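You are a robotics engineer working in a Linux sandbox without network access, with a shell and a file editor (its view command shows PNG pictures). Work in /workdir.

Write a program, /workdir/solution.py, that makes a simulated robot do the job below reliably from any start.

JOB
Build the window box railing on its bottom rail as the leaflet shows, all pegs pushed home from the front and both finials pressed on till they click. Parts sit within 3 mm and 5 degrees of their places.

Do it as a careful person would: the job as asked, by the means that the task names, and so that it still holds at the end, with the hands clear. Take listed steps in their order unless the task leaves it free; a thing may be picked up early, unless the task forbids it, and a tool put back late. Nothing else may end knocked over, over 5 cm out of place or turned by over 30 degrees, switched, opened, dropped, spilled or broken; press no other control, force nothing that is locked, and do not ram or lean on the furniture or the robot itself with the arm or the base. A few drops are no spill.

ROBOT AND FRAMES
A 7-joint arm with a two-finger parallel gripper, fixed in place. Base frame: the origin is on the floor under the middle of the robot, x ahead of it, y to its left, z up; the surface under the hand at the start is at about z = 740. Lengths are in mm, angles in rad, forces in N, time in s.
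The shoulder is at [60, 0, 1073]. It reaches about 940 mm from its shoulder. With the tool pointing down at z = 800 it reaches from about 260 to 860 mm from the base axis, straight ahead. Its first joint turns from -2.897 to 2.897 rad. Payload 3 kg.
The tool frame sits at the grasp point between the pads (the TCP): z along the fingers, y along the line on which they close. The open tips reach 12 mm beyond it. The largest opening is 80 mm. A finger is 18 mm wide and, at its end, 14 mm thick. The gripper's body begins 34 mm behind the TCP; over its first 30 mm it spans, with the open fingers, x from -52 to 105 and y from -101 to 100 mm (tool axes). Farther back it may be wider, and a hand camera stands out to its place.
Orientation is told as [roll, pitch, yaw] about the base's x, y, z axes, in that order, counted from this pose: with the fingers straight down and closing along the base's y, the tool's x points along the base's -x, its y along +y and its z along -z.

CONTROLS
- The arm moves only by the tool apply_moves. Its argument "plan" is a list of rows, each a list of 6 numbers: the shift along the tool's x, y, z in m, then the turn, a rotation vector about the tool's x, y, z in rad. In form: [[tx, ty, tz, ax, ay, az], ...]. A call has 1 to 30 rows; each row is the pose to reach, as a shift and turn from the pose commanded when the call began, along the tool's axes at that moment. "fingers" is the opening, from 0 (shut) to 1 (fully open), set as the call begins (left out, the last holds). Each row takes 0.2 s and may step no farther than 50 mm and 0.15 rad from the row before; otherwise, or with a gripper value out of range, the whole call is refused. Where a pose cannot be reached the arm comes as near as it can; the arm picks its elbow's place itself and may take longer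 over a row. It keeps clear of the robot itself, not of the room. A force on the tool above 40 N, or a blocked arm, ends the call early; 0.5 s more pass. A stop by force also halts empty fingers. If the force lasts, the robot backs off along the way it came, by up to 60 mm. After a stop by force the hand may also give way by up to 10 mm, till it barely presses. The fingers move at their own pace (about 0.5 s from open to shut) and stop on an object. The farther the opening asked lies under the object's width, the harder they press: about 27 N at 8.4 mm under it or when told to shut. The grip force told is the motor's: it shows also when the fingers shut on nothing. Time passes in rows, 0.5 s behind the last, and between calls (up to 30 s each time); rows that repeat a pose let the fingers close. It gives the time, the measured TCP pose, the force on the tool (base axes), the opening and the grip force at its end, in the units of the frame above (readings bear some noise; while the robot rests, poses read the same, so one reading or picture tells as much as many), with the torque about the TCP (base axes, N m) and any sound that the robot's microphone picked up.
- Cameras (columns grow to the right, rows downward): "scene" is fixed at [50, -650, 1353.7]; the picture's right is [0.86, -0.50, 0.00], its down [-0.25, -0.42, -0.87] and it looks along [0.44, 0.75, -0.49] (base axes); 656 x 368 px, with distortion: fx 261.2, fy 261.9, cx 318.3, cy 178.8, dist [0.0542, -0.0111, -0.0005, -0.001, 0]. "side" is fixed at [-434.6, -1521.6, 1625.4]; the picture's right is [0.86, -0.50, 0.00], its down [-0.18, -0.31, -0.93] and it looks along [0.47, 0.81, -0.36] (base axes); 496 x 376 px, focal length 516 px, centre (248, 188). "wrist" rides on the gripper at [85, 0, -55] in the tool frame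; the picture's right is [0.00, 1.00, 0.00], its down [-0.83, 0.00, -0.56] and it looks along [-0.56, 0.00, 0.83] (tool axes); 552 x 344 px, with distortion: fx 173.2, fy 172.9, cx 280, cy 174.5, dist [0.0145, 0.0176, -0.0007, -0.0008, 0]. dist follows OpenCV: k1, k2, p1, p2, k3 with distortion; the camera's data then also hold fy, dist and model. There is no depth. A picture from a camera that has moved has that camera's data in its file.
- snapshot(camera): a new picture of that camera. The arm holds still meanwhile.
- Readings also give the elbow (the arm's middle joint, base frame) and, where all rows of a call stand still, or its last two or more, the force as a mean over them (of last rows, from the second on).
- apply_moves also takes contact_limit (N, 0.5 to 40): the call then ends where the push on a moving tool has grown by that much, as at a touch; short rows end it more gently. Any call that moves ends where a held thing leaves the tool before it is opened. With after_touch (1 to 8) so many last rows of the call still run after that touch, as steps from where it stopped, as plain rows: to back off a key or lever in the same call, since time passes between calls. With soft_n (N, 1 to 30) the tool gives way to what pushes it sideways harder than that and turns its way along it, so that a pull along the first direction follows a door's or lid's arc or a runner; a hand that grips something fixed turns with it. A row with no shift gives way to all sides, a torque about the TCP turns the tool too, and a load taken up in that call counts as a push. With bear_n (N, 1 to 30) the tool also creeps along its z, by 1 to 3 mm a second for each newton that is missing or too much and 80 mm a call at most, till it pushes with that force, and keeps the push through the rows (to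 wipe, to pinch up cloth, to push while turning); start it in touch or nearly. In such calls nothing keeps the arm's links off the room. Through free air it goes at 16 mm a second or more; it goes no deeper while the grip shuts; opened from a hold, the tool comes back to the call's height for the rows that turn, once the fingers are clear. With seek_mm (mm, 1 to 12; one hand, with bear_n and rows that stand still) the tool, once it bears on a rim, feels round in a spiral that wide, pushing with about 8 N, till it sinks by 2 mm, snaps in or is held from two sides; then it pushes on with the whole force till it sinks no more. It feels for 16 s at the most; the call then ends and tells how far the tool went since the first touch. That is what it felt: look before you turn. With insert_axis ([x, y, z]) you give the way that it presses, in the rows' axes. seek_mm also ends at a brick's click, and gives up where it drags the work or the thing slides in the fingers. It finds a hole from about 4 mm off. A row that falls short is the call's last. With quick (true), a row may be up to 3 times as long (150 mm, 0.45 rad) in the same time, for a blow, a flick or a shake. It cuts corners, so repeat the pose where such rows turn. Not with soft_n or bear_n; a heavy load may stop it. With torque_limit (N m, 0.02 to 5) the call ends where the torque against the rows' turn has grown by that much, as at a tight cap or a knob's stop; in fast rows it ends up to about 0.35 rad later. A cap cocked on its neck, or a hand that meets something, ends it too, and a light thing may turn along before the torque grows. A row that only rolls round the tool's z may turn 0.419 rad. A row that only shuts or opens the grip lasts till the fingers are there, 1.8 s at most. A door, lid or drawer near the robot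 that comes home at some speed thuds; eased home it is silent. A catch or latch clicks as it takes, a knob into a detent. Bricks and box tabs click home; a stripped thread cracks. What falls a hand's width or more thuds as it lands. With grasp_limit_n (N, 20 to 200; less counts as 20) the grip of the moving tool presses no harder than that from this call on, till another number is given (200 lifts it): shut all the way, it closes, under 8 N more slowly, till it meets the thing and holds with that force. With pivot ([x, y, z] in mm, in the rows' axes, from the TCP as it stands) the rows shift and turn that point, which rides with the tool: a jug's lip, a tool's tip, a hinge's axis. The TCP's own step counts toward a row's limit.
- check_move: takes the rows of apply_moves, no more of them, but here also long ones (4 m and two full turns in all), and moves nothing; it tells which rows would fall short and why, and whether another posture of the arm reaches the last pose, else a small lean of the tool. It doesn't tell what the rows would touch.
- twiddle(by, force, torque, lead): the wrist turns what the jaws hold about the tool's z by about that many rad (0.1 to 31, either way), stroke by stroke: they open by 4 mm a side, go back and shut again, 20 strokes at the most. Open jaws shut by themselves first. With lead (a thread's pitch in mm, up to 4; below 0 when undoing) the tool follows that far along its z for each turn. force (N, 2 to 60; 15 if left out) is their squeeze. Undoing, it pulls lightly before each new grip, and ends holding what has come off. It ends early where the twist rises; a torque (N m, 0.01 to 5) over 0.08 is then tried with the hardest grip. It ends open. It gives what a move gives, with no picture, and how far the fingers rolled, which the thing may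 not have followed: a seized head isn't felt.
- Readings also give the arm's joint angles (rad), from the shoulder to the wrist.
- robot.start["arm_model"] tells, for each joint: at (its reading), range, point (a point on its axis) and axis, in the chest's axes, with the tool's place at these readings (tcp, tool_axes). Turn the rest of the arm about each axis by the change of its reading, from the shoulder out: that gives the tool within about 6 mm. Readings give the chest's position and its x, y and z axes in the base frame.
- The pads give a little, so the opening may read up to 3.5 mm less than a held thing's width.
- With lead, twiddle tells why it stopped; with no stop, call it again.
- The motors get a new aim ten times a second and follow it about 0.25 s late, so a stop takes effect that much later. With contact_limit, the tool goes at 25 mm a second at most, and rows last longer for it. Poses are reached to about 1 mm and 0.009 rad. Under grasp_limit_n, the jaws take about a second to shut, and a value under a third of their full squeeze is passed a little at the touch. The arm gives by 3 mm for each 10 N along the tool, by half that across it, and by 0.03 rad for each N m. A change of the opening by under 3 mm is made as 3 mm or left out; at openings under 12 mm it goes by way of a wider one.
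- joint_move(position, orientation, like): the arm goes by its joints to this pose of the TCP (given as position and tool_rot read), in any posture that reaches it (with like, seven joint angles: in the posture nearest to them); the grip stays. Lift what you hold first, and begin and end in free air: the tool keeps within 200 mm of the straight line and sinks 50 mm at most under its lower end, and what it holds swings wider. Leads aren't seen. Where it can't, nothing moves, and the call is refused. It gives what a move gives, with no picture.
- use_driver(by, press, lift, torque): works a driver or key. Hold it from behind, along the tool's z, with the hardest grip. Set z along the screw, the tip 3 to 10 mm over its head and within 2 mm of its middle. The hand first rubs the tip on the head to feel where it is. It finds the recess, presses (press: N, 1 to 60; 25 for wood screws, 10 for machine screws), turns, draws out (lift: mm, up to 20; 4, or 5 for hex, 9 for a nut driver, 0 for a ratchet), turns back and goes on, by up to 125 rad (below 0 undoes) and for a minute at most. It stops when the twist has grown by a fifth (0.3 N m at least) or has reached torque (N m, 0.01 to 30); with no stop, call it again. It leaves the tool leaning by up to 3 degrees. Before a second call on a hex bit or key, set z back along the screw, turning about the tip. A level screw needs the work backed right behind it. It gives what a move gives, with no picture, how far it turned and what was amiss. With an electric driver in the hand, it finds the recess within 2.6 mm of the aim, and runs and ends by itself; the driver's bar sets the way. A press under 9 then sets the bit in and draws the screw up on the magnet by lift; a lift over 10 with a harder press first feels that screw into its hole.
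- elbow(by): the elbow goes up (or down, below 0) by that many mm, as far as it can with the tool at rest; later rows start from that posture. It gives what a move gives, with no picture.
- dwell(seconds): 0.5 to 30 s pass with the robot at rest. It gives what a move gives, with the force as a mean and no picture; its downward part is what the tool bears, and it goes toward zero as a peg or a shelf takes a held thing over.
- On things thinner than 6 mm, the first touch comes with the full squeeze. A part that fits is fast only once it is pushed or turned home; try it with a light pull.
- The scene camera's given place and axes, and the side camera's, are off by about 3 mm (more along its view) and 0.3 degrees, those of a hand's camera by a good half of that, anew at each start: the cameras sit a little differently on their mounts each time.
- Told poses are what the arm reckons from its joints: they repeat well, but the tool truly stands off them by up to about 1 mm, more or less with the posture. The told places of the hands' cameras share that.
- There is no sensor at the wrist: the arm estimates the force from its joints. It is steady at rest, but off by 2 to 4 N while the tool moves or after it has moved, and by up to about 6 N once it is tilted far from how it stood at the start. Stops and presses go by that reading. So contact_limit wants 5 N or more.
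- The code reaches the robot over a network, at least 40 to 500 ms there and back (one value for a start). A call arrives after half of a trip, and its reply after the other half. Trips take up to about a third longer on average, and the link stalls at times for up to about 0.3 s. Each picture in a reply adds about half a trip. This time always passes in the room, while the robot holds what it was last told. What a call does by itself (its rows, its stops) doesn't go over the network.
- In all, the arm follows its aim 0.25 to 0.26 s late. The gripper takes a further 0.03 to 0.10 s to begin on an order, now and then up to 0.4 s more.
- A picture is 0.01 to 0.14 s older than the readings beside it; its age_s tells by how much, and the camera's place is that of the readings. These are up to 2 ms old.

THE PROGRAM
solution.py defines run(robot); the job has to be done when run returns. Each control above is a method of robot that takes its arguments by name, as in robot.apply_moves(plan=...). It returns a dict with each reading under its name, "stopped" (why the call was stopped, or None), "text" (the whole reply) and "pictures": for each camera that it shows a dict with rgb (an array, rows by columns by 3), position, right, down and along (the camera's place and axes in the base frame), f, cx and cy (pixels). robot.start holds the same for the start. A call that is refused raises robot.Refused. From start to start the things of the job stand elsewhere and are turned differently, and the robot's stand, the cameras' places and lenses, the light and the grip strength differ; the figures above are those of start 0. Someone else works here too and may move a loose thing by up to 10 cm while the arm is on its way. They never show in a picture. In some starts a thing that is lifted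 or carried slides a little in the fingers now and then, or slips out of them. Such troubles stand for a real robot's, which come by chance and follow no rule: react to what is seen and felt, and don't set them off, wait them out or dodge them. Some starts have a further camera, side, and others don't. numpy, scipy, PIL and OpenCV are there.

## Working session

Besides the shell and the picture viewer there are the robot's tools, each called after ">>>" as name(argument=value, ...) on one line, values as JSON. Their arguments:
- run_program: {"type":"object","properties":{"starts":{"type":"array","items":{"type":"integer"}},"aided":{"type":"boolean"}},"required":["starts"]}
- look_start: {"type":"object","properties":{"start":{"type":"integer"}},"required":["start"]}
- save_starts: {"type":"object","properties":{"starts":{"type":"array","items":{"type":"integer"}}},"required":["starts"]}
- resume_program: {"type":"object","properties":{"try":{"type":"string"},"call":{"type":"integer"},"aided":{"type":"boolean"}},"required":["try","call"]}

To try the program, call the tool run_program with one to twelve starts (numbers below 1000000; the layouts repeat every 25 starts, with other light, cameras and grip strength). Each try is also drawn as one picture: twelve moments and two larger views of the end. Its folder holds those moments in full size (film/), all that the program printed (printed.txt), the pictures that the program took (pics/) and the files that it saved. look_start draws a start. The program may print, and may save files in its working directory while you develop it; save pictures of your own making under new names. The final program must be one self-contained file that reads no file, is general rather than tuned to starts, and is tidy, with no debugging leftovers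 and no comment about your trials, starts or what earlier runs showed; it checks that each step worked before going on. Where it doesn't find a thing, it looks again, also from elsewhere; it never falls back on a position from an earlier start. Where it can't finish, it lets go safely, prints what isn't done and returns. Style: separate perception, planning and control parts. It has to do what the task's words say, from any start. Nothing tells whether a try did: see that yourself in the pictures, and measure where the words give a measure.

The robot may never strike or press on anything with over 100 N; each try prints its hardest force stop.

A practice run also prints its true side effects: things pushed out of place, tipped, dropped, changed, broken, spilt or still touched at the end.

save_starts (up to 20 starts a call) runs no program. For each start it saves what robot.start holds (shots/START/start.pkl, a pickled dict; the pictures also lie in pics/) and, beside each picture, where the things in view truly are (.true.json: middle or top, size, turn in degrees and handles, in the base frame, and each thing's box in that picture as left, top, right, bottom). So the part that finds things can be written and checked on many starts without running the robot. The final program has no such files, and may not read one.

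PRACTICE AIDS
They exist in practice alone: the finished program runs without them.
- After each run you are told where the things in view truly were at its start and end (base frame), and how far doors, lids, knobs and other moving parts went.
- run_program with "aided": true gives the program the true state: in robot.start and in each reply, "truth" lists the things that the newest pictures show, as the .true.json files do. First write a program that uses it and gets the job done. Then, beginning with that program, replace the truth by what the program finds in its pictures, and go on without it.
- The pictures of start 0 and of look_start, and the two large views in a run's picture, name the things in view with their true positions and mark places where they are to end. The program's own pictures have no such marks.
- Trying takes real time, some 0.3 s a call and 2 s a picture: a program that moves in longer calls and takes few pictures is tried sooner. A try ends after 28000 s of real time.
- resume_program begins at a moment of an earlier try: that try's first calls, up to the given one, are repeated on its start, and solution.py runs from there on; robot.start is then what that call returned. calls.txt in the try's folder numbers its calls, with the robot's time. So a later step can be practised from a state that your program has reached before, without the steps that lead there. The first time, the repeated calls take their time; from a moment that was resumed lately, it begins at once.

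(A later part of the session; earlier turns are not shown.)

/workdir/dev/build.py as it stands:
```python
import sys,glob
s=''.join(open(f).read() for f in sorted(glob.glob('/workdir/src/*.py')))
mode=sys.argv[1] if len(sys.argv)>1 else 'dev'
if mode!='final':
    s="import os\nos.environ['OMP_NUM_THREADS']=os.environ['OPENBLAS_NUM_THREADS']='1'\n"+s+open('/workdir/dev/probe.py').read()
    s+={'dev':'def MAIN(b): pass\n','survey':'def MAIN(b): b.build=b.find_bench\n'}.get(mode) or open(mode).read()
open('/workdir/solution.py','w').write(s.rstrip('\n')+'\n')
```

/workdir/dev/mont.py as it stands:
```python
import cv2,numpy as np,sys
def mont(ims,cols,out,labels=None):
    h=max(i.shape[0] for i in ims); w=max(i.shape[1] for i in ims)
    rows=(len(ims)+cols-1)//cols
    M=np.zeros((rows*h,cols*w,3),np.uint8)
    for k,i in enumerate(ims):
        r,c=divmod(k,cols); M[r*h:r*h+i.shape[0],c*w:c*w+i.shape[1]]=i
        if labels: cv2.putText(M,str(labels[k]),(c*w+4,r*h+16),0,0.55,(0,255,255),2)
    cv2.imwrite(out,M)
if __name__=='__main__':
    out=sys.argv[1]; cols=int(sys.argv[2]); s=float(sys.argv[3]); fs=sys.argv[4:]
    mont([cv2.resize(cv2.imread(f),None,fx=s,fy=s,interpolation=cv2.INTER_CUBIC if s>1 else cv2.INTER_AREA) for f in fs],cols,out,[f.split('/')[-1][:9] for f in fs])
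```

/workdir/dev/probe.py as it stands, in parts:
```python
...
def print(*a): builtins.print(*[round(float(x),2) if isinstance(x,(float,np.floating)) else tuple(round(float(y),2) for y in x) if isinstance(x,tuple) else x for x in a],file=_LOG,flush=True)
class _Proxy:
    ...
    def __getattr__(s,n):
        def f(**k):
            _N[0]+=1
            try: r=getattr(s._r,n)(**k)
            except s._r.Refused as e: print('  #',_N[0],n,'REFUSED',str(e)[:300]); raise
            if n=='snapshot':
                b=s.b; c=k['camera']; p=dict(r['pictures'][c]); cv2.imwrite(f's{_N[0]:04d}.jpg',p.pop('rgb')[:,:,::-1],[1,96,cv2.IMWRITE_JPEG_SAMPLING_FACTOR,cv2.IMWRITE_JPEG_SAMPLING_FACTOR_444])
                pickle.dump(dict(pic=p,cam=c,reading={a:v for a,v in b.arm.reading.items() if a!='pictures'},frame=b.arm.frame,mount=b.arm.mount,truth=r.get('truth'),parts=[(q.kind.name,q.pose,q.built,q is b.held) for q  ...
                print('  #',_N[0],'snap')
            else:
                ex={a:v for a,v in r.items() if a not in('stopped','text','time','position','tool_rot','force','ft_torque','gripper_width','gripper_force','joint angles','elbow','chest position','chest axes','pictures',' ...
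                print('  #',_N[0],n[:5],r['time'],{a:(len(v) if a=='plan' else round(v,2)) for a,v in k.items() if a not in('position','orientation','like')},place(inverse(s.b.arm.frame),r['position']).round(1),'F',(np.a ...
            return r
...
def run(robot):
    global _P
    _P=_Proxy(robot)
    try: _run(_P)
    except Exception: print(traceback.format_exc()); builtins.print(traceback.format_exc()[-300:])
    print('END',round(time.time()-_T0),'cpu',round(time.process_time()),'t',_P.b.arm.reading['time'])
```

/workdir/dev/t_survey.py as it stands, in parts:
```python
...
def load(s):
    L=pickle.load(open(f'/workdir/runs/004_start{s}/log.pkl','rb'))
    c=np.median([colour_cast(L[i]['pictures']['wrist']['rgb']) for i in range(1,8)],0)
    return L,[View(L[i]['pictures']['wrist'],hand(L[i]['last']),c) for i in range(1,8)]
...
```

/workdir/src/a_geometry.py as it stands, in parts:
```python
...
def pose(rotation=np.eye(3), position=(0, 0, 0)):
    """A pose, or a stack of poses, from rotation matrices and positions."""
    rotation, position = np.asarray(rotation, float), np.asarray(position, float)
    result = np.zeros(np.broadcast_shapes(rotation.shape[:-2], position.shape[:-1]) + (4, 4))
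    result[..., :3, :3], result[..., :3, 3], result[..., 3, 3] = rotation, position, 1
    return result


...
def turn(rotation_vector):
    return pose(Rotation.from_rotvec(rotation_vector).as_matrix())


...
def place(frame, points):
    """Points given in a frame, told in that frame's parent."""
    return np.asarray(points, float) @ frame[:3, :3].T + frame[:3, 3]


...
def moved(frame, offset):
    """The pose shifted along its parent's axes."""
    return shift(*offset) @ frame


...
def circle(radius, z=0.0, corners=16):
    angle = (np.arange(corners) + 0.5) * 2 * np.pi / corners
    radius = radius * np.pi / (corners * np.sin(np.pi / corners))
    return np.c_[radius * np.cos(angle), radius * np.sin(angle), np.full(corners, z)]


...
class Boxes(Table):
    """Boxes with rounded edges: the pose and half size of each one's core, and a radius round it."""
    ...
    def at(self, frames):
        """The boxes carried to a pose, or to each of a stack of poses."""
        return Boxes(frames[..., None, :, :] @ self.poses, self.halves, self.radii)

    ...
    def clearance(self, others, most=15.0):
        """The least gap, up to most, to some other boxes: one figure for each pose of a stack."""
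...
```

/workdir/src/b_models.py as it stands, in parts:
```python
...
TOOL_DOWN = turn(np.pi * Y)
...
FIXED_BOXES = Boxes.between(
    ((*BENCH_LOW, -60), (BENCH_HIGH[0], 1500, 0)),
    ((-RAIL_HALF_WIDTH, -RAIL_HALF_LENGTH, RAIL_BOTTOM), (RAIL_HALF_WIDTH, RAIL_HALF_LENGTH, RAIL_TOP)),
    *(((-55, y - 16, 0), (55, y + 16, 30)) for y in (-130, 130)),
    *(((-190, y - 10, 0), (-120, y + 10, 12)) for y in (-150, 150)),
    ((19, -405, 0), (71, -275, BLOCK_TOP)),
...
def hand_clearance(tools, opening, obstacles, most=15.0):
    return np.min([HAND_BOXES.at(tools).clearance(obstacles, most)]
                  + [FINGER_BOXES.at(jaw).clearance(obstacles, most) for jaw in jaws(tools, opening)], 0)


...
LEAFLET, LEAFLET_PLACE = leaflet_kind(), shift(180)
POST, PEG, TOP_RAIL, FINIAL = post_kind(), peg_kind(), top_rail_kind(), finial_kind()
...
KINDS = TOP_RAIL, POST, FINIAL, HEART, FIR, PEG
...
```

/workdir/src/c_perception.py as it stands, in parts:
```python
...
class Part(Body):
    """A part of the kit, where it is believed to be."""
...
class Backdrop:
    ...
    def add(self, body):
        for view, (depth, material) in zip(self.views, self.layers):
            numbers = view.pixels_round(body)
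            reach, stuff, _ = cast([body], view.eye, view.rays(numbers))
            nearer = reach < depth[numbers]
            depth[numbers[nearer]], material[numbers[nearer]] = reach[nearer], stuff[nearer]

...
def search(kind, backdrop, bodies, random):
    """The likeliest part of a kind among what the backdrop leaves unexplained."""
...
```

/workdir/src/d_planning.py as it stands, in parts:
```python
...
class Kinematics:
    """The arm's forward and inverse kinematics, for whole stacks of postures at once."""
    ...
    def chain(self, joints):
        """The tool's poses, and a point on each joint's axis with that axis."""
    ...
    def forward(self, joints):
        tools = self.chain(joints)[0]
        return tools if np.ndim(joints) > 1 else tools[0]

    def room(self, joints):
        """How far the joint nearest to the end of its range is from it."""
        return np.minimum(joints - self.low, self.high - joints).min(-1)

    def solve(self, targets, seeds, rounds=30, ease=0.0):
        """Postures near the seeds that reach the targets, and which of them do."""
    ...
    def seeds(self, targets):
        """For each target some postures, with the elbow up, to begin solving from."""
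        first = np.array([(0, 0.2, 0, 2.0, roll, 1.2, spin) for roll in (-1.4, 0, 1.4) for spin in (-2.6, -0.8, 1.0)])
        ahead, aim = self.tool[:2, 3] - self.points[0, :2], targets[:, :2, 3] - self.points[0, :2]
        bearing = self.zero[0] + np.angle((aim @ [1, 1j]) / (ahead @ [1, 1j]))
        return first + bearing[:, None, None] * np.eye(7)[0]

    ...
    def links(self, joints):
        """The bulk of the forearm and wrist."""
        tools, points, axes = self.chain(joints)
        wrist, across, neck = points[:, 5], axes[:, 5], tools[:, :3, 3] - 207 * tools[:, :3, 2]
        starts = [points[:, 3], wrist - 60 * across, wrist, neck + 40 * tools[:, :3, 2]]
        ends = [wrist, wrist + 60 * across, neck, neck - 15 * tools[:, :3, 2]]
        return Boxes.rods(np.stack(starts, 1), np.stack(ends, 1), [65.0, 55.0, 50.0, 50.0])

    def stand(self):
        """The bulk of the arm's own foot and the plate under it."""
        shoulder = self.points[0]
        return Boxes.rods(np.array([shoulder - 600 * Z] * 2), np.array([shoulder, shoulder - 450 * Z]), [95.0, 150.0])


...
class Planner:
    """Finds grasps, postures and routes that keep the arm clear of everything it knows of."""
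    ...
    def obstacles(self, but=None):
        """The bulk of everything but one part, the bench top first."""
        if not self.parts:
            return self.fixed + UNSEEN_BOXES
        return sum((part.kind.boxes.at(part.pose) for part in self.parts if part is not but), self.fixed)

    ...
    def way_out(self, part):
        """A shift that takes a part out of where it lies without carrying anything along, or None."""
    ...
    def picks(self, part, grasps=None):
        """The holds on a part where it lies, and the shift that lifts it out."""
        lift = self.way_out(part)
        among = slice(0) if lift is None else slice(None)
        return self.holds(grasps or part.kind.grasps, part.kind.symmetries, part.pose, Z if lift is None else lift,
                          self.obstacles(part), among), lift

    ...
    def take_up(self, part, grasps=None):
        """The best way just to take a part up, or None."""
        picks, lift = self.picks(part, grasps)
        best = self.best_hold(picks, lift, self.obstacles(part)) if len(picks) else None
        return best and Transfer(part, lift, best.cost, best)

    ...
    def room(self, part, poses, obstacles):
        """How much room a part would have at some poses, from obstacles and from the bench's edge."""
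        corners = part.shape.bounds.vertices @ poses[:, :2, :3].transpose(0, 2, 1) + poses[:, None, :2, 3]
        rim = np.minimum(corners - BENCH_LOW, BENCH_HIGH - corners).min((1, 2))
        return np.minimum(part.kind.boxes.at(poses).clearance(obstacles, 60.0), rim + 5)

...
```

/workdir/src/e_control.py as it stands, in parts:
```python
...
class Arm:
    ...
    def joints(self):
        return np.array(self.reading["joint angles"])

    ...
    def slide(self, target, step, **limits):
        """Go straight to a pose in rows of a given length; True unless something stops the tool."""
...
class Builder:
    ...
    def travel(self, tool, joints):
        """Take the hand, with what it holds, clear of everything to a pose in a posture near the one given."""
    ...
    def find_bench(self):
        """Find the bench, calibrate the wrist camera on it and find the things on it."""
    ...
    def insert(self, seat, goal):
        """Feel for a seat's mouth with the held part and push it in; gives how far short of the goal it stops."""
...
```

```bash
cd /workdir; grep -h -o "'out of reach.*" runs/*/log.txt | cut -c1-330 | head -5; tail -5 runs/010_start17/calls.txt | cut -c1-420; ls runs/010_start17/film; python - <<'EOF'
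import cv2,glob
f=sorted(glob.glob('/workdir/runs/010_start17/film/*'))
ims=[cv2.imread(x) for x in f[-3:]]; print([i.shape for i in ims],f[-3:])
s=cv2.imread(glob.glob('/workdir/start0/pics/000_side.png')[0]); print(s.shape)
EOF
```

```text
'out of reach, approached as far as the arm can': "row 1 (row 1: the arm would meet the robot's body; short by 7.0 mm and 0.0 rad)"}
'out of reach, approached as far as the arm can': "row 3 (row 3: the arm would meet the robot's body; short by 11.0 mm and 0.0 rad)"}
'out of reach, approached as far as the arm can': "row 1 (row 1: the arm would meet the robot's body; short by 8.0 mm and 0.0 rad)"}
99 164.8 s apply_moves
100 164.9 s snapshot
101 171.9 s apply_moves
102 173.4 s apply_moves
103 175.0 s apply_moves
00_0s.png
01_12s.png
02_23s.png
03_34s.png
04_74s.png
05_86s.png
06_99s.png
07_111s.png
08_124s.png
09_139s.png
10_157s.png
11_175s.png
[(400, 640, 3), (400, 640, 3), (400, 640, 3)] ['/workdir/runs/010_start17/film/09_139s.png', '/workdir/runs/010_start17/film/10_157s.png', '/workdir/runs/010_start17/film/11_175s.png']
(376, 496, 3)
```

View /workdir/runs/010_start17/film.png

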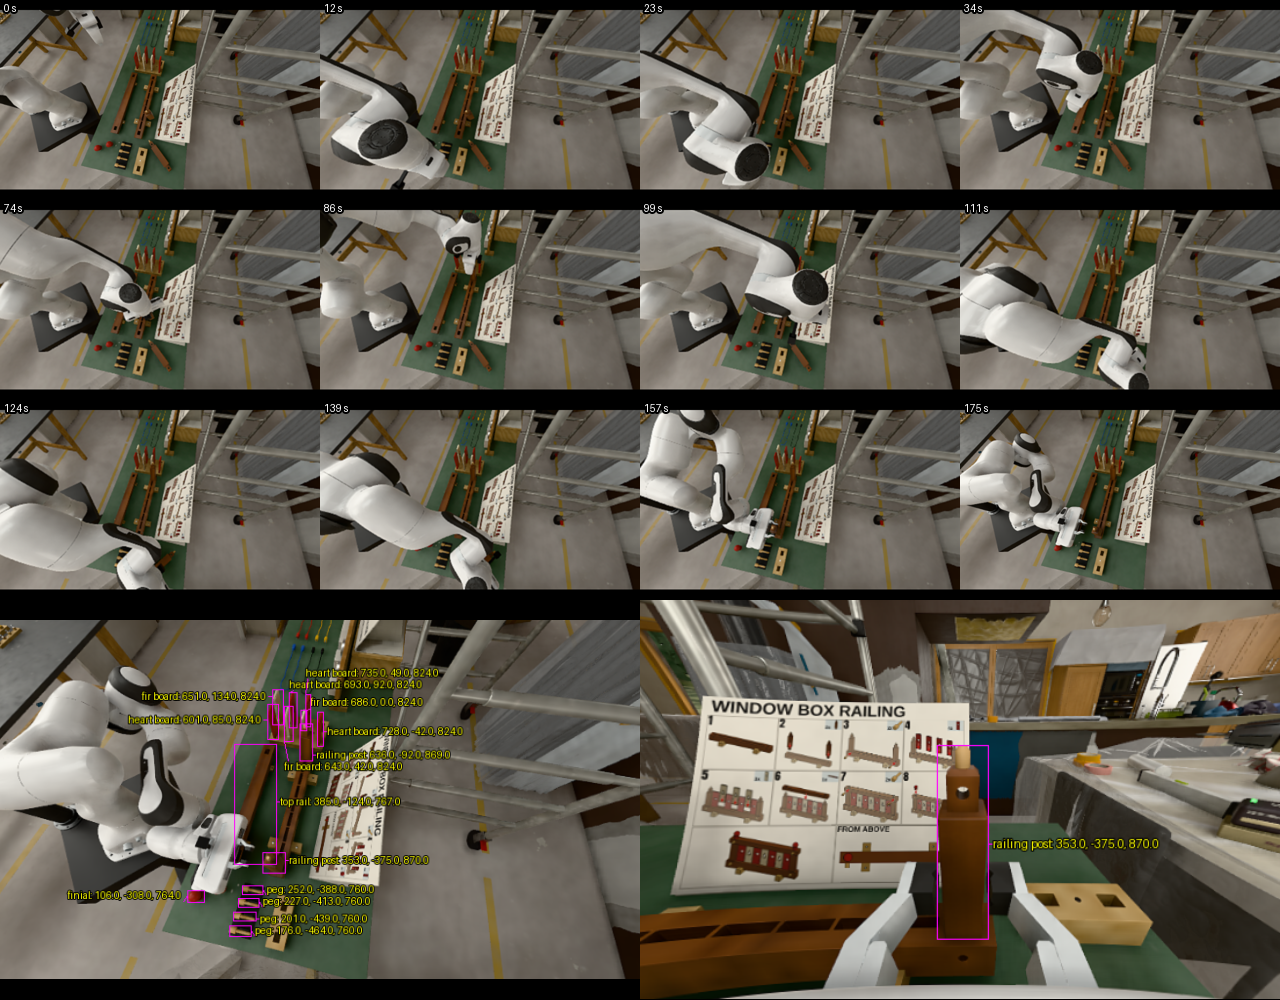

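```bash
cd /workdir; python - <<'EOF'
p='dev/probe.py'; s=open(p).read()
s=s.replace("print('  #',_N[0],n,'REFUSED',str(e)[:300]); raise","print('  #',_N[0],n,'REFUSED',str(e)[:300],'FROM',s.b.arm.joints.tolist(),'TO',np.round(k.get('like',0),3).tolist()); raise")
s=s.replace("ex or '')","(str(ex)[-110:]+' Q '+str(r['joint angles']) if 'reach' in str(ex) else ex) or '')")
open(p,'w').write(s)
EOF
cat > dev/m_self.py <<'EOF'
def MAIN(b):
    def build():
        b.find_bench(); P=b.planner; K=P.arm; arm=b.arm; rnd=np.random.default_rng(int(abs(arm.frame[0,3]))); out=[]
        base=K.points[0]*[1,1,0]; n=0
        while n<45:
            yaw=rnd.uniform(-.7,.7); d=np.array([np.cos(yaw),np.sin(yaw),0])
            R=turn((yaw+rnd.uniform(-1,1))*Z)@turn(-rnd.uniform(0,1.9)*Y)@turn(rnd.uniform(-3.1,3.1)*Z)@TOOL_DOWN
            wr=base+d*300+Z*rnd.uniform(90,420); T=moved(R,wr+R[:3,2]*207)
            q,ok=K.solve(T[None],K.seeds(T[None])[0][rnd.integers(9)],30,ease=.5); q=q[0]
            if not ok[0] or K.room(q)<.1 or hand_clearance(T[None],80,P.obstacles(),40)[0]<39 or K.links(q).clearance(P.obstacles())[0]<14: continue
            if hand_clearance(moved(T,-80*d)[None],80,P.obstacles(),40)[0]<25 or hand_clearance(moved(T,-160*d)[None],80,P.obstacles()[:len(FIXED_BOXES)],40)[0]<25: continue
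            n+=1
            try: b.travel(T,q)
            except Setback: continue
            for k in range(12):
                arm.slide(moved(arm.aim,-16*d),16.1)
                msg=[v for a,v in arm.reading.items() if 'out of reach' in a]
                out.append((n,arm.joints,msg,arm.reading['stopped']))
                if msg or arm.reading['stopped']: arm.aim=arm.tool; break
            arm.slide(T,20)
            pickle.dump((arm.frame,{k:v for k,v in arm.robot.start.items() if k not in('pictures','truth')},out),open('self.pkl','wb'))
    b.build=build
EOF
python dev/build.py dev/m_self.py
cat > dev/state.py <<'EOF'
from lib import *
from S import *
import os
def state(run,n):
    f=sorted(x for x in glob.glob(f'/workdir/runs/{run}/s[0-9]*.pkl') if int(x[-8:-4])<=n)[-1]; d=pickle.load(open(f,'rb'))
    K={k.name:k for k in KINDS+(LEAFLET,)}; parts=[Part(K[a].shape,p,K[a],b) for a,p,b,h in d['parts']]
    st=pickle.load(open(f'/workdir/shots/{int(run.split("start")[1])%25}/start.pkl','rb'))
    return d,parts,Planner(Kinematics(st,d['frame']),parts,np.random.default_rng(0)),np.array(d['reading']['joint angles'])
EOF
cat > /tmp/d.py <<'EOF'
import sys; sys.path.insert(0,'/workdir/dev')
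from state import *
d,parts,P,q=state('010_start19',262)
f=[p for p in parts if p.kind is FINIAL][0]; f=min((p for p in parts if p.kind is FINIAL),key=lambda p:abs(p.pose[0,3]+45)); print(f.pose, P.way_out(f))
ob=P.obstacles(f); print([(k,round(g,1)) for k in range(len(ob)) if (g:=f.kind.boxes.at(f.pose[None]).clearance(ob[k:k+1],8)[0])<8],len(P.fixed))
h,l=P.picks(f); print(len(h),P.take_up(f))
EOF
grep -n 'move Drag' -B3 runs/010_start19/log.txt | cut -c1-100 | head -4; python /tmp/d.py
```

```text
300-  # 263 snap
301-  confirm peg True [ 0.1  0.2 -0.5 -0.1  2.7 -0.9] 1.00 0.86 551
302-  pressed (-0.15, 1.36, 0.02) True
303:move Drag finial [-45, -203, 25] [-25, 0, 0] 10.54 t 414.1
[[   0.54   -0.84   -0.02  -44.67]
 [   0.84    0.54   -0.01 -202.75]
 [   0.02   -0.01    1.     24.66]
 [   0.      0.      0.      1.  ]] [ 0.  0. 40.]
[(0, np.int64(0)), (1, np.int64(4))] 21
0 None
```

>>> run_program(starts=[17,19])

```text
start 17: the program ran to its end; ended at 895 s after 694 calls; force stops 0; side effects: none; picture: runs/011_start17/film.png
truly, at the start (base frame, mm): heart board middle [601.0, 85.0, 824.0], turned -135.0 degrees; fir board middle [651.0, 134.0, 824.0], turned -135.0 degrees; heart board middle [693.0, 92.0, 824.0], turned -135.0 degrees; fir board middle [643.0, 42.0, 824.0], turned -135.0 degrees; heart board middle [728.0, -42.0, 824.0], turned -135.0 degrees; fir board middle [686.0, 0.0, 824.0], turned -135.0 degrees; heart board middle [735.0, 49.0, 824.0], turned -135.0 degrees; railing post middle [392.0, -539.0, 757.0], turned -174.0 degrees; peg middle [252.0, -388.0, 760.0], turned -135.0 degrees; peg middle [227.0, -413.0, 760.0], turned -135.0 degrees; railing post middle [462.0, -326.0, 841.0], turned -10.0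 degrees; peg middle [201.0, -439.0, 760.0], turned -135.0 degrees; peg middle [176.0, -464.0, 760.0], turned -135.0 degrees; top rail middle [385.0, -124.0, 767.0], turned -135.0 degrees; finial middle [171.0, -327.0, 764.0], turned -144.0 degrees; finial middle [106.0, -308.0, 764.0], turned -152.0 degrees
truly, at the end (base frame, mm): heart board middle [601.0, 85.0, 824.0], turned -135.0 degrees; fir board middle [651.0, 134.0, 824.0], turned -135.0 degrees; heart board middle [693.0, 92.0, 824.0], turned -135.0 degrees; fir board middle [643.0, 42.0, 824.0], turned -135.0 degrees; heart board middle [728.0, -42.0, 824.0], turned -135.0 degrees; fir board middle [686.0, 0.0, 824.0], turned -135.0 degrees; heart board middle [735.0, 49.0, 824.0], turned -135.0 degrees; railing post middle [392.0, -539.0, 757.0], turned -174.0 degrees; peg middle [252.0, -388.0, 760.0], turned -135.0 degrees; peg middle [227.0, -413.0, 760.0], turned -135.0 degrees; railing post middle [462.0, -326.0, 841.0], turned -10.0 degrees; peg middle [201.0, -439.0, 760.0], turned -135.0 degrees; peg middle [176.0, -464.0, 760.0], turned -135.0 degrees; top rail middle [385.0, -124.0, 767.0], turned -135.0 degrees; finial middle [171.0, -327.0, 764.0], turned -144.0 degrees; finial middle [106.0, -308.0, 764.0], turned -152.0 degrees

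start 19: the program ran to its end; ended at 850 s after 618 calls; force stops 0; side effects: none; picture: runs/011_start19/film.png
truly, at the start (base frame, mm): heart board middle [-14.0, 601.0, 824.0], turned -45.0 degrees; fir board middle [-64.0, 651.0, 824.0], turned -45.0 degrees; heart board middle [-21.0, 693.0, 824.0], turned -45.0 degrees; fir board middle [28.0, 643.0, 824.0], turned -45.0 degrees; heart board middle [113.0, 728.0, 824.0], turned -45.0 degrees; fir board middle [71.0, 686.0, 824.0], turned -45.0 degrees; heart board middle [21.0, 735.0, 824.0], turned -45.0 degrees; railing post middle [261.0, 165.0, 757.0], turned -114.0 degrees; peg middle [459.0, 252.0, 760.0], turned -45.0 degrees; peg middle [484.0, 227.0, 760.0], turned -45.0 degrees; railing post middle [610.0, 388.0, 757.0], turned 12.0 degrees; peg middle [509.0, 201.0, 760.0], turned -45.0 degrees; peg middle [535.0, 176.0, 760.0], turned -45.0 degrees; top rail middle [194.0, 385.0, 767.0], turned -45.0 degrees; finial middle [416.0, 320.0, 764.0], turned -62.0 degrees; finial middle [437.0, 67.0, 764.0], turned -55.0 degrees
truly, at the end (base frame, mm): heart board middle [-14.0, 601.0, 824.0], turned -45.0 degrees; fir board middle [-64.0, 651.0, 824.0], turned -45.0 degrees; heart board middle [-21.0, 693.0, 824.0], turned -45.0 degrees; fir board middle [28.0, 643.0, 824.0], turned -45.0 degrees; heart board middle [113.0, 728.0, 824.0], turned -45.0 degrees; fir board middle [71.0, 686.0, 824.0], turned -45.0 degrees; heart board middle [21.0, 735.0, 824.0], turned -45.0 degrees; railing post middle [261.0, 165.0, 757.0], turned -114.0 degrees; peg middle [459.0, 252.0, 760.0], turned -45.0 degrees; peg middle [484.0, 227.0, 760.0], turned -45.0 degrees;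 railing post middle [610.0, 388.0, 757.0], turned 12.0 degrees; peg middle [509.0, 201.0, 760.0], turned -45.0 degrees; peg middle [535.0, 176.0, 760.0], turned -45.0 degrees; top rail middle [194.0, 385.0, 767.0], turned -45.0 degrees; finial middle [416.0, 320.0, 764.0], turned -62.0 degrees; finial middle [437.0, 67.0, 764.0], turned -55.0 degrees
```

```bash
cd /workdir; cat > /tmp/d.py <<'EOF'
import sys; sys.path.insert(0,'/workdir/dev')
from lib import *
from S import *
import collections,re
rows=[]
for s in (17,19):
    G,st,out=pickle.load(open(f'/workdir/runs/011_start{s}/self.pkl','rb')); K=Kinematics(st)
    print(K.points[0],collections.Counter(re.sub(r'[\d.]+','',str(m))[:90] for n,q,m,_ in out))
    for n,q,m,_ in out:
        T,p,a=K.chain(q); T=T[0]; p=p[0]; o=p[0]
        L=K.links(q); g=[L[:,k:k+1] if 0 else Boxes(L.poses[:,k:k+1],L.halves[:,k:k+1],L.radii[k:k+1]) for k in range(4)]
        gs=[[x.clearance(K.stand()[j:j+1],150.)[0] for x in g] for j in (0,1)]
        rz=lambda v:(int(np.linalg.norm((v-o)[:2])),int(v[2]))
        rows.append((s,n,'body' in str(m),q,gs,rz(p[5]),rz(T[:3,3]-207*T[:3,2]),np.linalg.norm(p[5]-o),T,p,a[0]))
        if 'body' in str(m): print(s,n,q,np.round(gs).astype(int).tolist(),rows[-1][5:7],int(rows[-1][7]))
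pickle.dump(rows,open('/tmp/self.pkl','wb'))
ok=[r for r in rows if not r[2]]
print('free: min gaps',np.sort([np.min(r[4][0]) for r in ok])[:25].round(),np.sort([np.min(r[4][1]) for r in ok])[:25].round())
EOF
python /tmp/d.py; grep -c REFUSED runs/011*/log.txt
```

```text
[  59.9    0.1 1073. ] Counter({'[]': 294, '["row  (row : the arm would meet the robot\'s body; short by  mm and  rad)"]': 21, "['row  (row : joint ,  at its end ( is at the shoulder); short by  mm and  rad)']": 12, "['row  (row : joint  at its end ( is at the shoulder); short by  mm and  rad)']": 10, "['row  (row : joint , ,  at its end ( is at the shoulder); short by  mm and  rad)']": 1})
17 3 [-2.67  1.35  1.12  3.03  2.02  0.22 -1.35] [[6, 7, -24, -29], [150, 150, 119, 117]] ((189, 972), (129, 914)) 213
17 4 [-1.15 -0.75  0.27  3.03 -2.69  0.1   1.38] [[18, 48, 9, 0], [150, 150, 150, 150]] ((191, 1168), (151, 1097)) 214
17 6 [-2.01 -1.1   1.62  2.85  2.69  0.09  1.74] [[65, 91, 66, 58], [150, 150, 150, 150]] ((273, 1047), (211, 1071)) 274
17 7 [-2.4   1.12  1.1   3.03  2.32  0.82 -1.07] [[10, 14, -6, -15], [150, 150, 125, 120]] ((184, 963), (147, 912)) 214
17 9 [-0.17 -0.87 -1.07  3.02 -1.09  0.49 -0.02] [[22, 23, 74, 131], [150, 150, 150, 150]] ((214, 1116), (265, 1153)) 218
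17 11 [-1.61 -0.87  1.05  3.03 -2.31  0.54 -2.6 ] [[19, 29, 46, 42], [150, 150, 150, 150]] ((210, 1116), (197, 1029)) 214
17 15 [ 0.6   1.08 -1.17  2.81  2.86  0.29  1.97] [[72, 65, 61, 57], [150, 150, 150, 150]] ((263, 965), (210, 984)) 284
17 16 [-2.56  1.59  0.97  3.03  1.81  0.32 -0.95] [[-11, -11, -14, -28], [150, 150, 112, 104]] ((180, 957), (142, 900)) 213
17 18 [-0.23 -1.   -0.21  3.03 -2.68  0.52 -2.68] [[18, 47, 37, 24], [150, 150, 150, 150]] ((162, 1212), (169, 1138)) 213
17 19 [-1.5  -1.39  1.19  2.94  2.73  0.24 -1.96] [[43, 79, 44, 34], [150, 150, 150, 150]] ((230, 1153), (172, 1151)) 244
17 21 [-0.17 -1.5  -1.58  2.86 -2.71  0.09 -1.79] [[62, 94, 62, 53], [150, 150, 150, 150]] ((269, 1066), (204, 1102)) 269
17 23 [ 1.53  1.18 -1.46  2.92 -2.48  0.57 -3.08] [[46, 67, 39, 46], [150, 150, 150, 150]] ((245, 1032), (203, 973)) 249
17 24 [ 0.74 -0.71 -0.54  3.02  2.53 -0.2  -1.63] [[22, 44, 10, 6], [150, 150, 150, 150]] ((204, 1149), (152, 1099)) 218
17 27 [-1.72 -1.12  0.45  3.03 -2.61  0.28  1.9 ] [[18, 43, 24, 13], [150, 150, 150, 150]] ((159, 1215), (159, 1128)) 213
17 28 [-0.24 -1.01 -0.27  3.03 -2.43  0.34  1.43] [[18, 34, 37, 27], [150, 150, 150, 150]] ((163, 1211), (162, 1155)) 213
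17 30 [-1.27 -0.73  1.06  2.96  2.68  0.07 -0.64] [[36, 66, 29, 21], [150, 150, 150, 150]] ((232, 1113), (172, 1095)) 236
17 35 [-0.35 -0.89 -1.    3.03 -1.09  0.86 -2.98] [[18, 18, 69, 127], [150, 150, 150, 150]] ((207, 1124), (266, 1131)) 213
17 36 [-0.07 -0.92 -0.89  3.03  2.7   0.77 -2.95] [[18, 48, 55, 37], [150, 150, 150, 150]] ((202, 1141), (200, 1058)) 213
17 37 [-1.36 -0.75  0.28  3.05 -2.47 -0.15 -2.57] [[12, 29, 5, 1], [150, 150, 150, 150]] ((188, 1160), (145, 1109)) 207
17 42 [-1.35 -1.07  0.7   3.03 -2.71  0.46  1.66] [[18, 49, 32, 19], [150, 150, 150, 150]] ((183, 1183), (174, 1097)) 213
17 43 [-0.39 -0.3  -1.27  3.03 -0.77  0.09 -2.03] [[18, 27, 65, 134], [150, 150, 150, 150]] ((210, 1036), (281, 1058)) 213
[  60.    -0.1 1073. ] Counter({'[]': 245, '["row  (row : the arm would meet the robot\'s body; short by  mm and  rad)"]': 19, "['row  (row : joint ,  at its end ( is at the shoulder); short by  mm and  rad)']": 8, "['row  (row : joint  at its end ( is at the shoulder); short by  mm and  rad)']": 6})
19 4 [-1.82  1.16  0.84  2.97  2.36  1.37 -0.58] [[6, 18, 23, 15], [122, 94, 101, 93]] ((171, 913), (174, 868)) 233
19 5 [ 1.29 -0.15 -0.21  3.04  2.54  0.66 -0.01] [[17, 28, 10, 11], [150, 150, 150, 150]] ((211, 1047), (173, 979)) 213
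19 8 [ 0.2  -0.69  0.24  3.03 -2.73  0.01 -1.9 ] [[19, 50, 3, -5], [150, 150, 150, 150]] ((197, 1157), (145, 1095)) 214
19 9 [-0.28 -0.66  0.75  3.03 -2.39  0.96  0.46] [[18, 32, 68, 55], [150, 150, 150, 150]] ((209, 1119), (221, 1032)) 214
19 10 [ 0.27 -1.09  0.9   3.03 -2.12  0.6   0.08] [[18, 20, 65, 61], [150, 150, 150, 150]] ((195, 1160), (214, 1075)) 213
19 15 [ 0.01 -0.95  0.25  3.03 -2.78  0.05  0.72] [[19, 53, 3, -6], [150, 150, 150, 150]] ((170, 1203), (137, 1125)) 214
19 16 [ 2.38 -1.38 -1.6   2.86 -2.73  0.26 -3.12] [[62, 94, 70, 59], [150, 150, 150, 150]] ((269, 1060), (214, 1087)) 269
19 18 [ 1.6  -0.27 -0.33  3.03  2.53  0.68  0.88] [[19, 39, 14, 25], [150, 150, 150, 150]] ((214, 1071), (185, 997)) 214
19 19 [-1.6   1.36  0.92  3.03  2.    0.98 -2.35] [[-9, -9, 14, -1], [143, 124, 117, 106]] ((167, 938), (161, 895)) 214
19 23 [ 0.36 -0.76  1.13  3.03  1.42  0.61 -2.51] [[18, 11, 69, 109], [150, 150, 150, 150]] ((213, 1092), (254, 1106)) 213
19 25 [ 0.88 -0.52 -0.24  3.01  2.67 -0.43  1.42] [[24, 54, 2, 2], [150, 150, 150, 150]] ((214, 1130), (140, 1113)) 221
19 27 [ 0.4  -0.77  0.62  3.03 -2.51  0.41 -1.67] [[18, 38, 36, 26], [150, 150, 150, 150]] ((200, 1148), (182, 1064)) 214
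19 28 [ 2.01 -0.4  -0.56  3.03  2.32  0.5  -2.93] [[18, 29, 34, 33], [150, 150, 150, 150]] ((213, 1088), (190, 1017)) 214
19 30 [ 1.84 -0.65 -1.14  3.01 -1.01  0.56  0.78] [[23, 27, 75, 138], [150, 150, 150, 150]] ((219, 1084), (281, 1098)) 220
19 31 [-0.39 -0.6   1.11  3.03 -2.26  0.52  1.05] [[18, 26, 42, 30], [150, 150, 150, 150]] ((214, 1077), (187, 996)) 214
19 33 [ 1.51 -0.74 -0.67  3.05  2.11 -0.13 -3.03] [[12, 13, 33, 29], [150, 150, 150, 150]] ((197, 1135), (177, 1085)) 207
19 36 [ 1.58 -0.74  0.05  3.    2.75 -0.47  1.65] [[28, 62, 3, 2], [150, 150, 150, 150]] ((197, 1182), (123, 1153)) 226
19 43 [ 1.77 -1.69 -1.7   2.98 -2.58  1.44  1.66] [[29, 45, 75, 112], [150, 150, 150, 150]] ((229, 1050), (267, 1066)) 230
19 44 [ 1.05 -1.32 -0.41  3.03  2.72  0.15  0.55] [[18, 49, 10, 1], [150, 150, 150, 150]] ((130, 1242), (132, 1154)) 214
free: min gaps [-28. -18. -17. -17. -16. -16. -15. -15. -15. -15. -15. -15. -15. -15. -15. -14. -13. -13. -13. -12. -12. -11.  -9.  -9.  -7.] [ 93.  99. 104. 106. 110. 112. 115. 116. 117. 118. 121. 122. 123. 125. 125. 126. 126. 128. 130. 130. 132. 133. 134. 136. 136.]
runs/011_start17/log.txt:3
runs/011_start19/log.txt:34
```

```bash
cd /workdir; grep -h REFUSED runs/011*/log.txt | sed 's/.*REFUSED//; s/; nothing moved//' | awk '!s[$0]++' | cut -c1-150 | awk 'NR%2==0' | head -16; cat > /tmp/d.py <<'EOF'
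import sys; sys.path.insert(0,'/workdir/dev')
from state import *
rows=pickle.load(open('/tmp/self.pkl','rb'))
print(state('010_start17',100)[3],state('010_start19',112)[3])
def seg(x,a,b):
    t=np.clip((x-a)@(b-a)/((b-a)@(b-a)+1e-9),0,1); return np.linalg.norm(x-a-t*(b-a))
F={}
for r in rows:
    T,p,a=r[8:11]; pts={'wr':p[5],'neck':place(T,[0,0,-207]),'n2':place(T,[0,0,-160]),'fl':place(T,[0,0,-110]),'h':place(T,[0,0,-70]),'cam':place(T,[85,0,-65]),'tcp':T[:3,3],'hy+':place(T,[0,90,-70]),'hy-':place(T,[0,-90,-70]),'back':place(T,[0,0,-260]),'w+':p[5]+60*a[5],'w-':p[5]-60*a[5]}
    el=p[0]+a[2]*((p[3]-p[0])@a[2])
    for k,x in pts.items():
        for b,(u,v) in {'sh':(p[0],p[0]),'col':(p[0],p[0]-333*Z),'up':(p[0],el),'j2':(p[0]-70*a[1],p[0]+70*a[1]),'fore':(p[3],p[3]+.7*(p[5]-p[3]))}.items(): F.setdefault((k,b),[]).append(seg(x,u,v))
hit=np.array([r[2] and r[3][3]<2.99 for r in rows]); free=np.array([not r[2] for r in rows])
for i in np.flatnonzero(hit):
    ranks=sorted(((np.array(v)[free]<v[i]).sum(),k,int(v[i])) for k,v in F.items()); print(rows[i][3],[(int(a),k,d) for a,k,d in ranks[:3]])
Q=np.array([r[3] for r in rows]); print(np.array([Q[free&(abs(Q[:,4])>lo)&(abs(Q[:,4])<lo+.3),3].max(initial=0) for lo in np.arange(0,2.9,.3)]))
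EOF
python /tmp/d.py
```

```text
 it found no way there FROM [-0.195, -0.815, -0.243, 2.958, 0.799, 0.326, 0.565] TO [-0.375, -0.98, -0.399, 2.936, 0.4, 0.515, 0.152]
 it found no way there FROM [0.002, -0.665, 0.67, 2.827, 0.443, 0.838, -1.878] TO [-0.135, -1.009, 1.072, 2.924, 0.966, 0.958, -2.199]
 it found no way there FROM [0.147, -0.702, 0.995, 2.803, -2.079, 0.857, -0.035] TO [0.033, -0.934, 1.026, 2.737, -1.301, 0.619, -0.591]
 it found no way there FROM [0.227, -0.794, 0.939, 2.829, -2.023, 0.785, -0.094] TO [0.018, -0.761, 1.122, 2.663, -1.485, 0.826, -0.39]
 it found no way there FROM [0.311, -0.876, 0.915, 2.873, -1.932, 0.74, -0.162] TO [0.373, -0.923, 1.009, 2.964, -1.257, 0.817, -0.194]
 it found no way there FROM [0.311, -0.876, 0.915, 2.873, -1.932, 0.74, -0.162] TO [0.215, -0.762, 1.197, 2.902, -1.445, 0.883, -0.013]
 it found no way there FROM [0.246, -0.747, 0.78, 2.815, 2.744, 0.433, -1.885] TO [-0.393, -0.956, 1.417, 2.897, 2.181, 0.251, -1.695]
 it found no way there FROM [0.246, -0.747, 0.78, 2.815, 2.744, 0.433, -1.885] TO [-0.153, -1.051, 1.151, 2.931, 2.441, 0.421, -1.814]
 it found no way there FROM [0.291, -0.799, 0.614, 2.639, -0.487, 1.066, -0.658] TO [-0.01, -1.282, 0.932, 2.706, 0.289, 0.853, -0.743]
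 it found no way there FROM [0.136, -0.848, 0.75, 2.742, 0.278, 0.761, -1.061] TO [0.018, -0.831, 0.848, 2.773, 0.709, 0.629, -1.367]
 it found no way there FROM [2.382, 0.88, -1.384, 2.414, -1.089, 1.028, -2.513] TO [2.379, 1.098, -1.29, 2.52, -1.494, 1.109, -2.209]
 it found no way there FROM [2.267, 0.239, -1.216, 2.395, -1.478, 1.55, -2.494] TO [2.468, 1.03, -1.444, 2.538, -1.513, 1.073, -2.305]
 it found no way there FROM [-0.347, -0.543, 1.045, 2.642, 2.089, 1.185, -1.733] TO [-0.273, -0.902, 1.186, 2.692, 2.486, 0.991, -1.331]
 it found no way there FROM [0.0, -0.354, 1.559, 2.361, 2.285, 0.361, -0.14] TO [-0.019, -1.048, 1.673, 2.719, 2.217, 0.171, -0.828]
 it found no way there FROM [0.0, -0.354, 1.559, 2.361, 2.285, 0.361, -0.14] TO [0.266, -0.637, 1.357, 2.636, 2.112, 0.15, -0.493]
[ 0.57  1.14 -0.8   2.84 -2.32  1.64  0.95] [ 1.35  0.53  0.37  2.68 -1.09  1.36  0.13]
[-2.01 -1.1   1.62  2.85  2.69  0.09  1.74] [(29, ('back', 'j2'), 116), (50, ('neck', 'j2'), 146), (62, ('n2', 'j2'), 181)]
[ 0.6   1.08 -1.17  2.81  2.86  0.29  1.97] [(56, ('back', 'j2'), 123), (104, ('hy+', 'col'), 262), (109, ('neck', 'j2'), 167)]
[-1.5  -1.39  1.19  2.94  2.73  0.24 -1.96] [(12, ('back', 'j2'), 109), (42, ('neck', 'j2'), 144), (63, ('n2', 'j2'), 182)]
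[-0.17 -1.5  -1.58  2.86 -2.71  0.09 -1.79] [(21, ('back', 'j2'), 112), (37, ('neck', 'j2'), 142), (57, ('n2', 'j2'), 178)]
[ 1.53  1.18 -1.46  2.92 -2.48  0.57 -3.08] [(24, ('w+', 'j2'), 153), (80, ('wr', 'j2'), 180), (86, ('wr', 'fore'), 117)]
[-1.27 -0.73  1.06  2.96  2.68  0.07 -0.64] [(21, ('back', 'j2'), 112), (28, ('neck', 'j2'), 137), (29, ('hy-', 'col'), 206)]
[-1.82  1.16  0.84  2.97  2.36  1.37 -0.58] [(1, ('wr', 'col'), 171), (20, ('back', 'col'), 123), (21, ('cam', 'fore'), 223)]
[ 2.38 -1.38 -1.6   2.86 -2.73  0.26 -3.12] [(23, ('back', 'j2'), 113), (66, ('neck', 'j2'), 151), (92, ('n2', 'j2'), 192)]
[ 1.77 -1.69 -1.7   2.98 -2.58  1.44  1.66] [(7, ('hy-', 'fore'), 204), (20, ('w+', 'j2'), 147), (37, ('wr', 'j2'), 163)]
[0.   0.   3.03 3.04 3.03 3.04 3.04 3.05 3.05 3.05]
```

```bash
cd /workdir; cat > /tmp/d.py <<'EOF'
import sys; sys.path.insert(0,'/workdir/dev')
from state import *
import re
for s in (17,19):
    G,st,out=pickle.load(open(f'/workdir/runs/011_start{s}/self.pkl','rb')); K=Kinematics(st); L=open(f'/workdir/runs/011_start{s}/log.txt').read().split('\n'); L=[l for l in L if l.startswith('  #')]; seen=set()
    def f(q):
        T,p,a=K.chain(q); T=T[0]; p=p[0]; o=p[0]; rz=lambda v:'%3d,%4d'%(np.linalg.norm((v-o)[:2]),v[2])
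        return f'el {rz(p[3])} wr {rz(p[5])} nk {rz(place(T,[0,0,-207]))} tcp {rz(T[:3,3])}'
    for i,l in enumerate(L):
        if 'REFUSED' in l:
            a,b=map(lambda x:np.array(eval(x)),re.search(r'FROM (.*) TO (.*)',l).groups())
            j=max(k for k in range(i) if 'REFUSED' not in L[k]); z=K.forward(np.linspace(a,b,20))[:,2,3]
            print(L[j].split()[2][:1],f(a) if j not in seen else ' '*48,'|',f(b),'sink',int(min(z[0],z[-1])-z.min()),'j4 %.2f j6 %.2f j7 %.2f'%(b[3],b[5],b[6])); seen.add(j)
EOF
python /tmp/d.py | awk 'NR<=30'
```

```text
a el 204,1327 wr 248,1118 nk 300,1154 tcp 379, 967 | el 203,1328 wr 191,1208 nk 269,1234 tcp 329,1036 sink 0 j4 2.97 j6 0.76 j7 0.21
j el 176,1348 wr 197,1206 nk 266,1227 tcp 389,1091 | el 222,1312 wr 185,1233 nk 264,1268 tcp 371,1129 sink 0 j4 2.94 j6 0.52 j7 0.15
j el 192,1337 wr 187,1231 nk 231,1208 tcp 385,1125 | el 202,1328 wr 191,1215 nk 240,1219 tcp 376,1088 sink 0 j4 2.96 j6 0.65 j7 -0.70
j el 152,1361 wr 255,1189 nk 335,1197 tcp 350, 991 | el 256,1274 wr 237,1150 nk 296,1165 tcp 323, 961 sink 0 j4 2.92 j6 0.96 j7 -2.20
j                                                  | el 256,1274 wr 237,1150 nk 296,1165 tcp 323, 961 sink 0 j4 2.92 j6 0.96 j7 -2.20
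j                                                  | el 256,1274 wr 237,1150 nk 296,1165 tcp 323, 961 sink 0 j4 2.92 j6 0.96 j7 -2.20
j                                                  | el 260,1270 wr 236,1198 nk 300,1213 tcp 326,1009 sink 0 j4 2.87 j6 1.08 j7 -2.16
a el 183,1343 wr 275,1159 nk 301,1076 tcp 451,1112 | el 239,1295 wr 282,1199 nk 349,1144 tcp 435,1139 sink 0 j4 2.74 j6 0.62 j7 -0.59
a el 202,1329 wr 261,1173 nk 292,1091 tcp 436,1127 | el 247,1285 wr 243,1224 nk 316,1182 tcp 416,1159 sink 0 j4 2.81 j6 0.47 j7 -0.34
a                                                  | el 205,1326 wr 314,1182 nk 371,1115 tcp 459,1131 sink 0 j4 2.66 j6 0.83 j7 -0.39
a el 220,1313 wr 245,1175 nk 280,1095 tcp 417,1130 | el 214,1318 wr 283,1160 nk 333,1088 tcp 428,1106 sink 0 j4 2.78 j6 0.82 j7 -0.30
a                                                  | el 235,1298 wr 225,1142 nk 288,1080 tcp 360,1079 sink 0 j4 2.96 j6 0.82 j7 -0.19
a                                                  | el 265,1262 wr 241,1161 nk 309,1105 tcp 383,1109 sink 0 j4 2.90 j6 0.66 j7 0.41
a                                                  | el 210,1322 wr 253,1109 nk 297,1033 tcp 384,1042 sink 0 j4 2.90 j6 0.88 j7 -0.01
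j el 239,1295 wr 245,1209 nk 318,1159 tcp 394,1167 | el 300,1200 wr 239,1180 nk 316,1139 tcp 371,1173 sink 0 j4 2.88 j6 0.67 j7 -0.10
j el 181,1344 wr 257,1194 nk 232,1138 tcp 430,1076 | el 263,1265 wr 258,1083 nk 231,1115 tcp 378, 983 sink 0 j4 2.90 j6 0.25 j7 -1.70
j                                                  | el 263,1265 wr 258,1083 nk 231,1115 tcp 378, 983 sink 0 j4 2.90 j6 0.25 j7 -1.70
j                                                  | el 269,1257 wr 284,1122 nk 248,1106 tcp 437,1025 sink 0 j4 2.80 j6 0.48 j7 -1.87
j                                                  | el 268,1259 wr 238,1138 nk 207,1136 tcp 392,1044 sink 0 j4 2.93 j6 0.42 j7 -1.81
j el 143,1366 wr 269,1203 nk 353,1190 tcp 400,1056 | el 271,1253 wr 266,1130 nk 352,1145 tcp 405,1034 sink 0 j4 2.85 j6 0.46 j7 -0.77
a el 185,1341 wr 265,1285 nk 353,1283 tcp 370,1150 | el 296,1210 wr 261,1256 nk 326,1303 tcp 376,1171 sink 0 j4 2.71 j6 0.85 j7 -0.74
a                                                  | el 280,1240 wr 259,1264 nk 334,1300 tcp 375,1177 sink 0 j4 2.70 j6 0.85 j7 -0.79
j el 204,1327 wr 259,1238 nk 336,1269 tcp 393,1085 | el 206,1326 wr 264,1210 nk 327,1250 tcp 412,1065 sink 0 j4 2.77 j6 0.63 j7 -1.37
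j el 265,1262 wr 408,1069 nk 463,1002 tcp 496,1034 | el 302,1196 wr 333,1046 nk 354, 965 tcp 469,1041 sink 0 j4 2.66 j6 0.81 j7 -2.23
j                                                  | el 302,1196 wr 370,1004 nk 398, 930 tcp 493,1040 sink 0 j4 2.52 j6 1.11 j7 -2.21
j                                                  | el 302,1195 wr 371,1008 nk 398, 935 tcp 497,1047 sink 0 j4 2.52 j6 1.10 j7 -2.20
a el 128,1373 wr 410,1127 nk 464,1059 tcp 496,1090 | el 288,1226 wr 371,1057 nk 407, 984 tcp 492,1088 sink 18 j4 2.54 j6 1.07 j7 -2.31
j el 146,1364 wr 323,1176 nk 365,1127 tcp 510,1065 | el 287,1227 wr 309,1154 nk 300,1133 tcp 504,1100 sink 0 j4 2.71 j6 0.80 j7 -1.07
j                                                  | el 287,1227 wr 309,1154 nk 300,1133 tcp 504,1100 sink 0 j4 2.71 j6 0.80 j7 -1.07
j                                                  | el 241,1293 wr 308,1172 nk 324,1141 tcp 513,1089 sink 0 j4 2.69 j6 0.99 j7 -1.33
```

```bash
cd /workdir; cat > /tmp/d.py <<'EOF'
import sys; sys.path.insert(0,'/workdir/dev')
from state import *
import re
A=[];R=[]
for s in (17,19):
    G,st,out=pickle.load(open(f'/workdir/runs/011_start{s}/self.pkl','rb')); K=Kinematics(st); L=open(f'/workdir/runs/011_start{s}/log.txt').read().split('\n')
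    R+=[(s,np.array(eval(re.search(r'TO (.*)',l).group(1)))) for l in L if 'REFUSED' in l]
    A+=[(s,q) for i,(n,q,m,_) in enumerate(out) if i==0 or out[i-1][0]!=n]
im=np.full((700,1400,3),255,np.uint8)
for lst,c in ((A,(0,160,0)),(R,(0,0,255))):
    for s,q in lst:
        T,p,a=K.chain(q); o=np.array([350+700*(s==19),350]); f=lambda v:tuple(np.int32(o+v[:2]*[.55,-.55]))
        cv2.polylines(im,[np.array([f(p[0,3]),f(p[0,5]),f(T[0,:3,3])])],False,c,1); cv2.circle(im,f(p[0,3]),4,c,-1); cv2.circle(im,tuple(o),3,(0,0,0),-1)
s=cv2.imread('/workdir/start0/pics/000_side.png'); im[-250:,:330]=cv2.resize(s,(330,250))
cv2.imwrite('/workdir/v/a.png',im)
EOF
python /tmp/d.py; grep -h ' joint ' runs/01[01]*/log.txt | grep -v REFUSED | awk '{for(i=1;i<=NF;i++) if($i=="w") print $(i+2)}' | sort -n | uniq -c | tail -8; for s in 12 13 14 15 16 17 18 19; do echo -n "$s:$(grep -c REFUSED runs/010_start$s/log.txt) "; done
```

```text
      1 0.25
      1 0.28
      2 0.32
      1 0.37
      2 0.5
      2 0.51
      1 0.57
      1 0.8
12:0 13:0 14:0 15:0 16:0 17:1 18:0 19:8 
```

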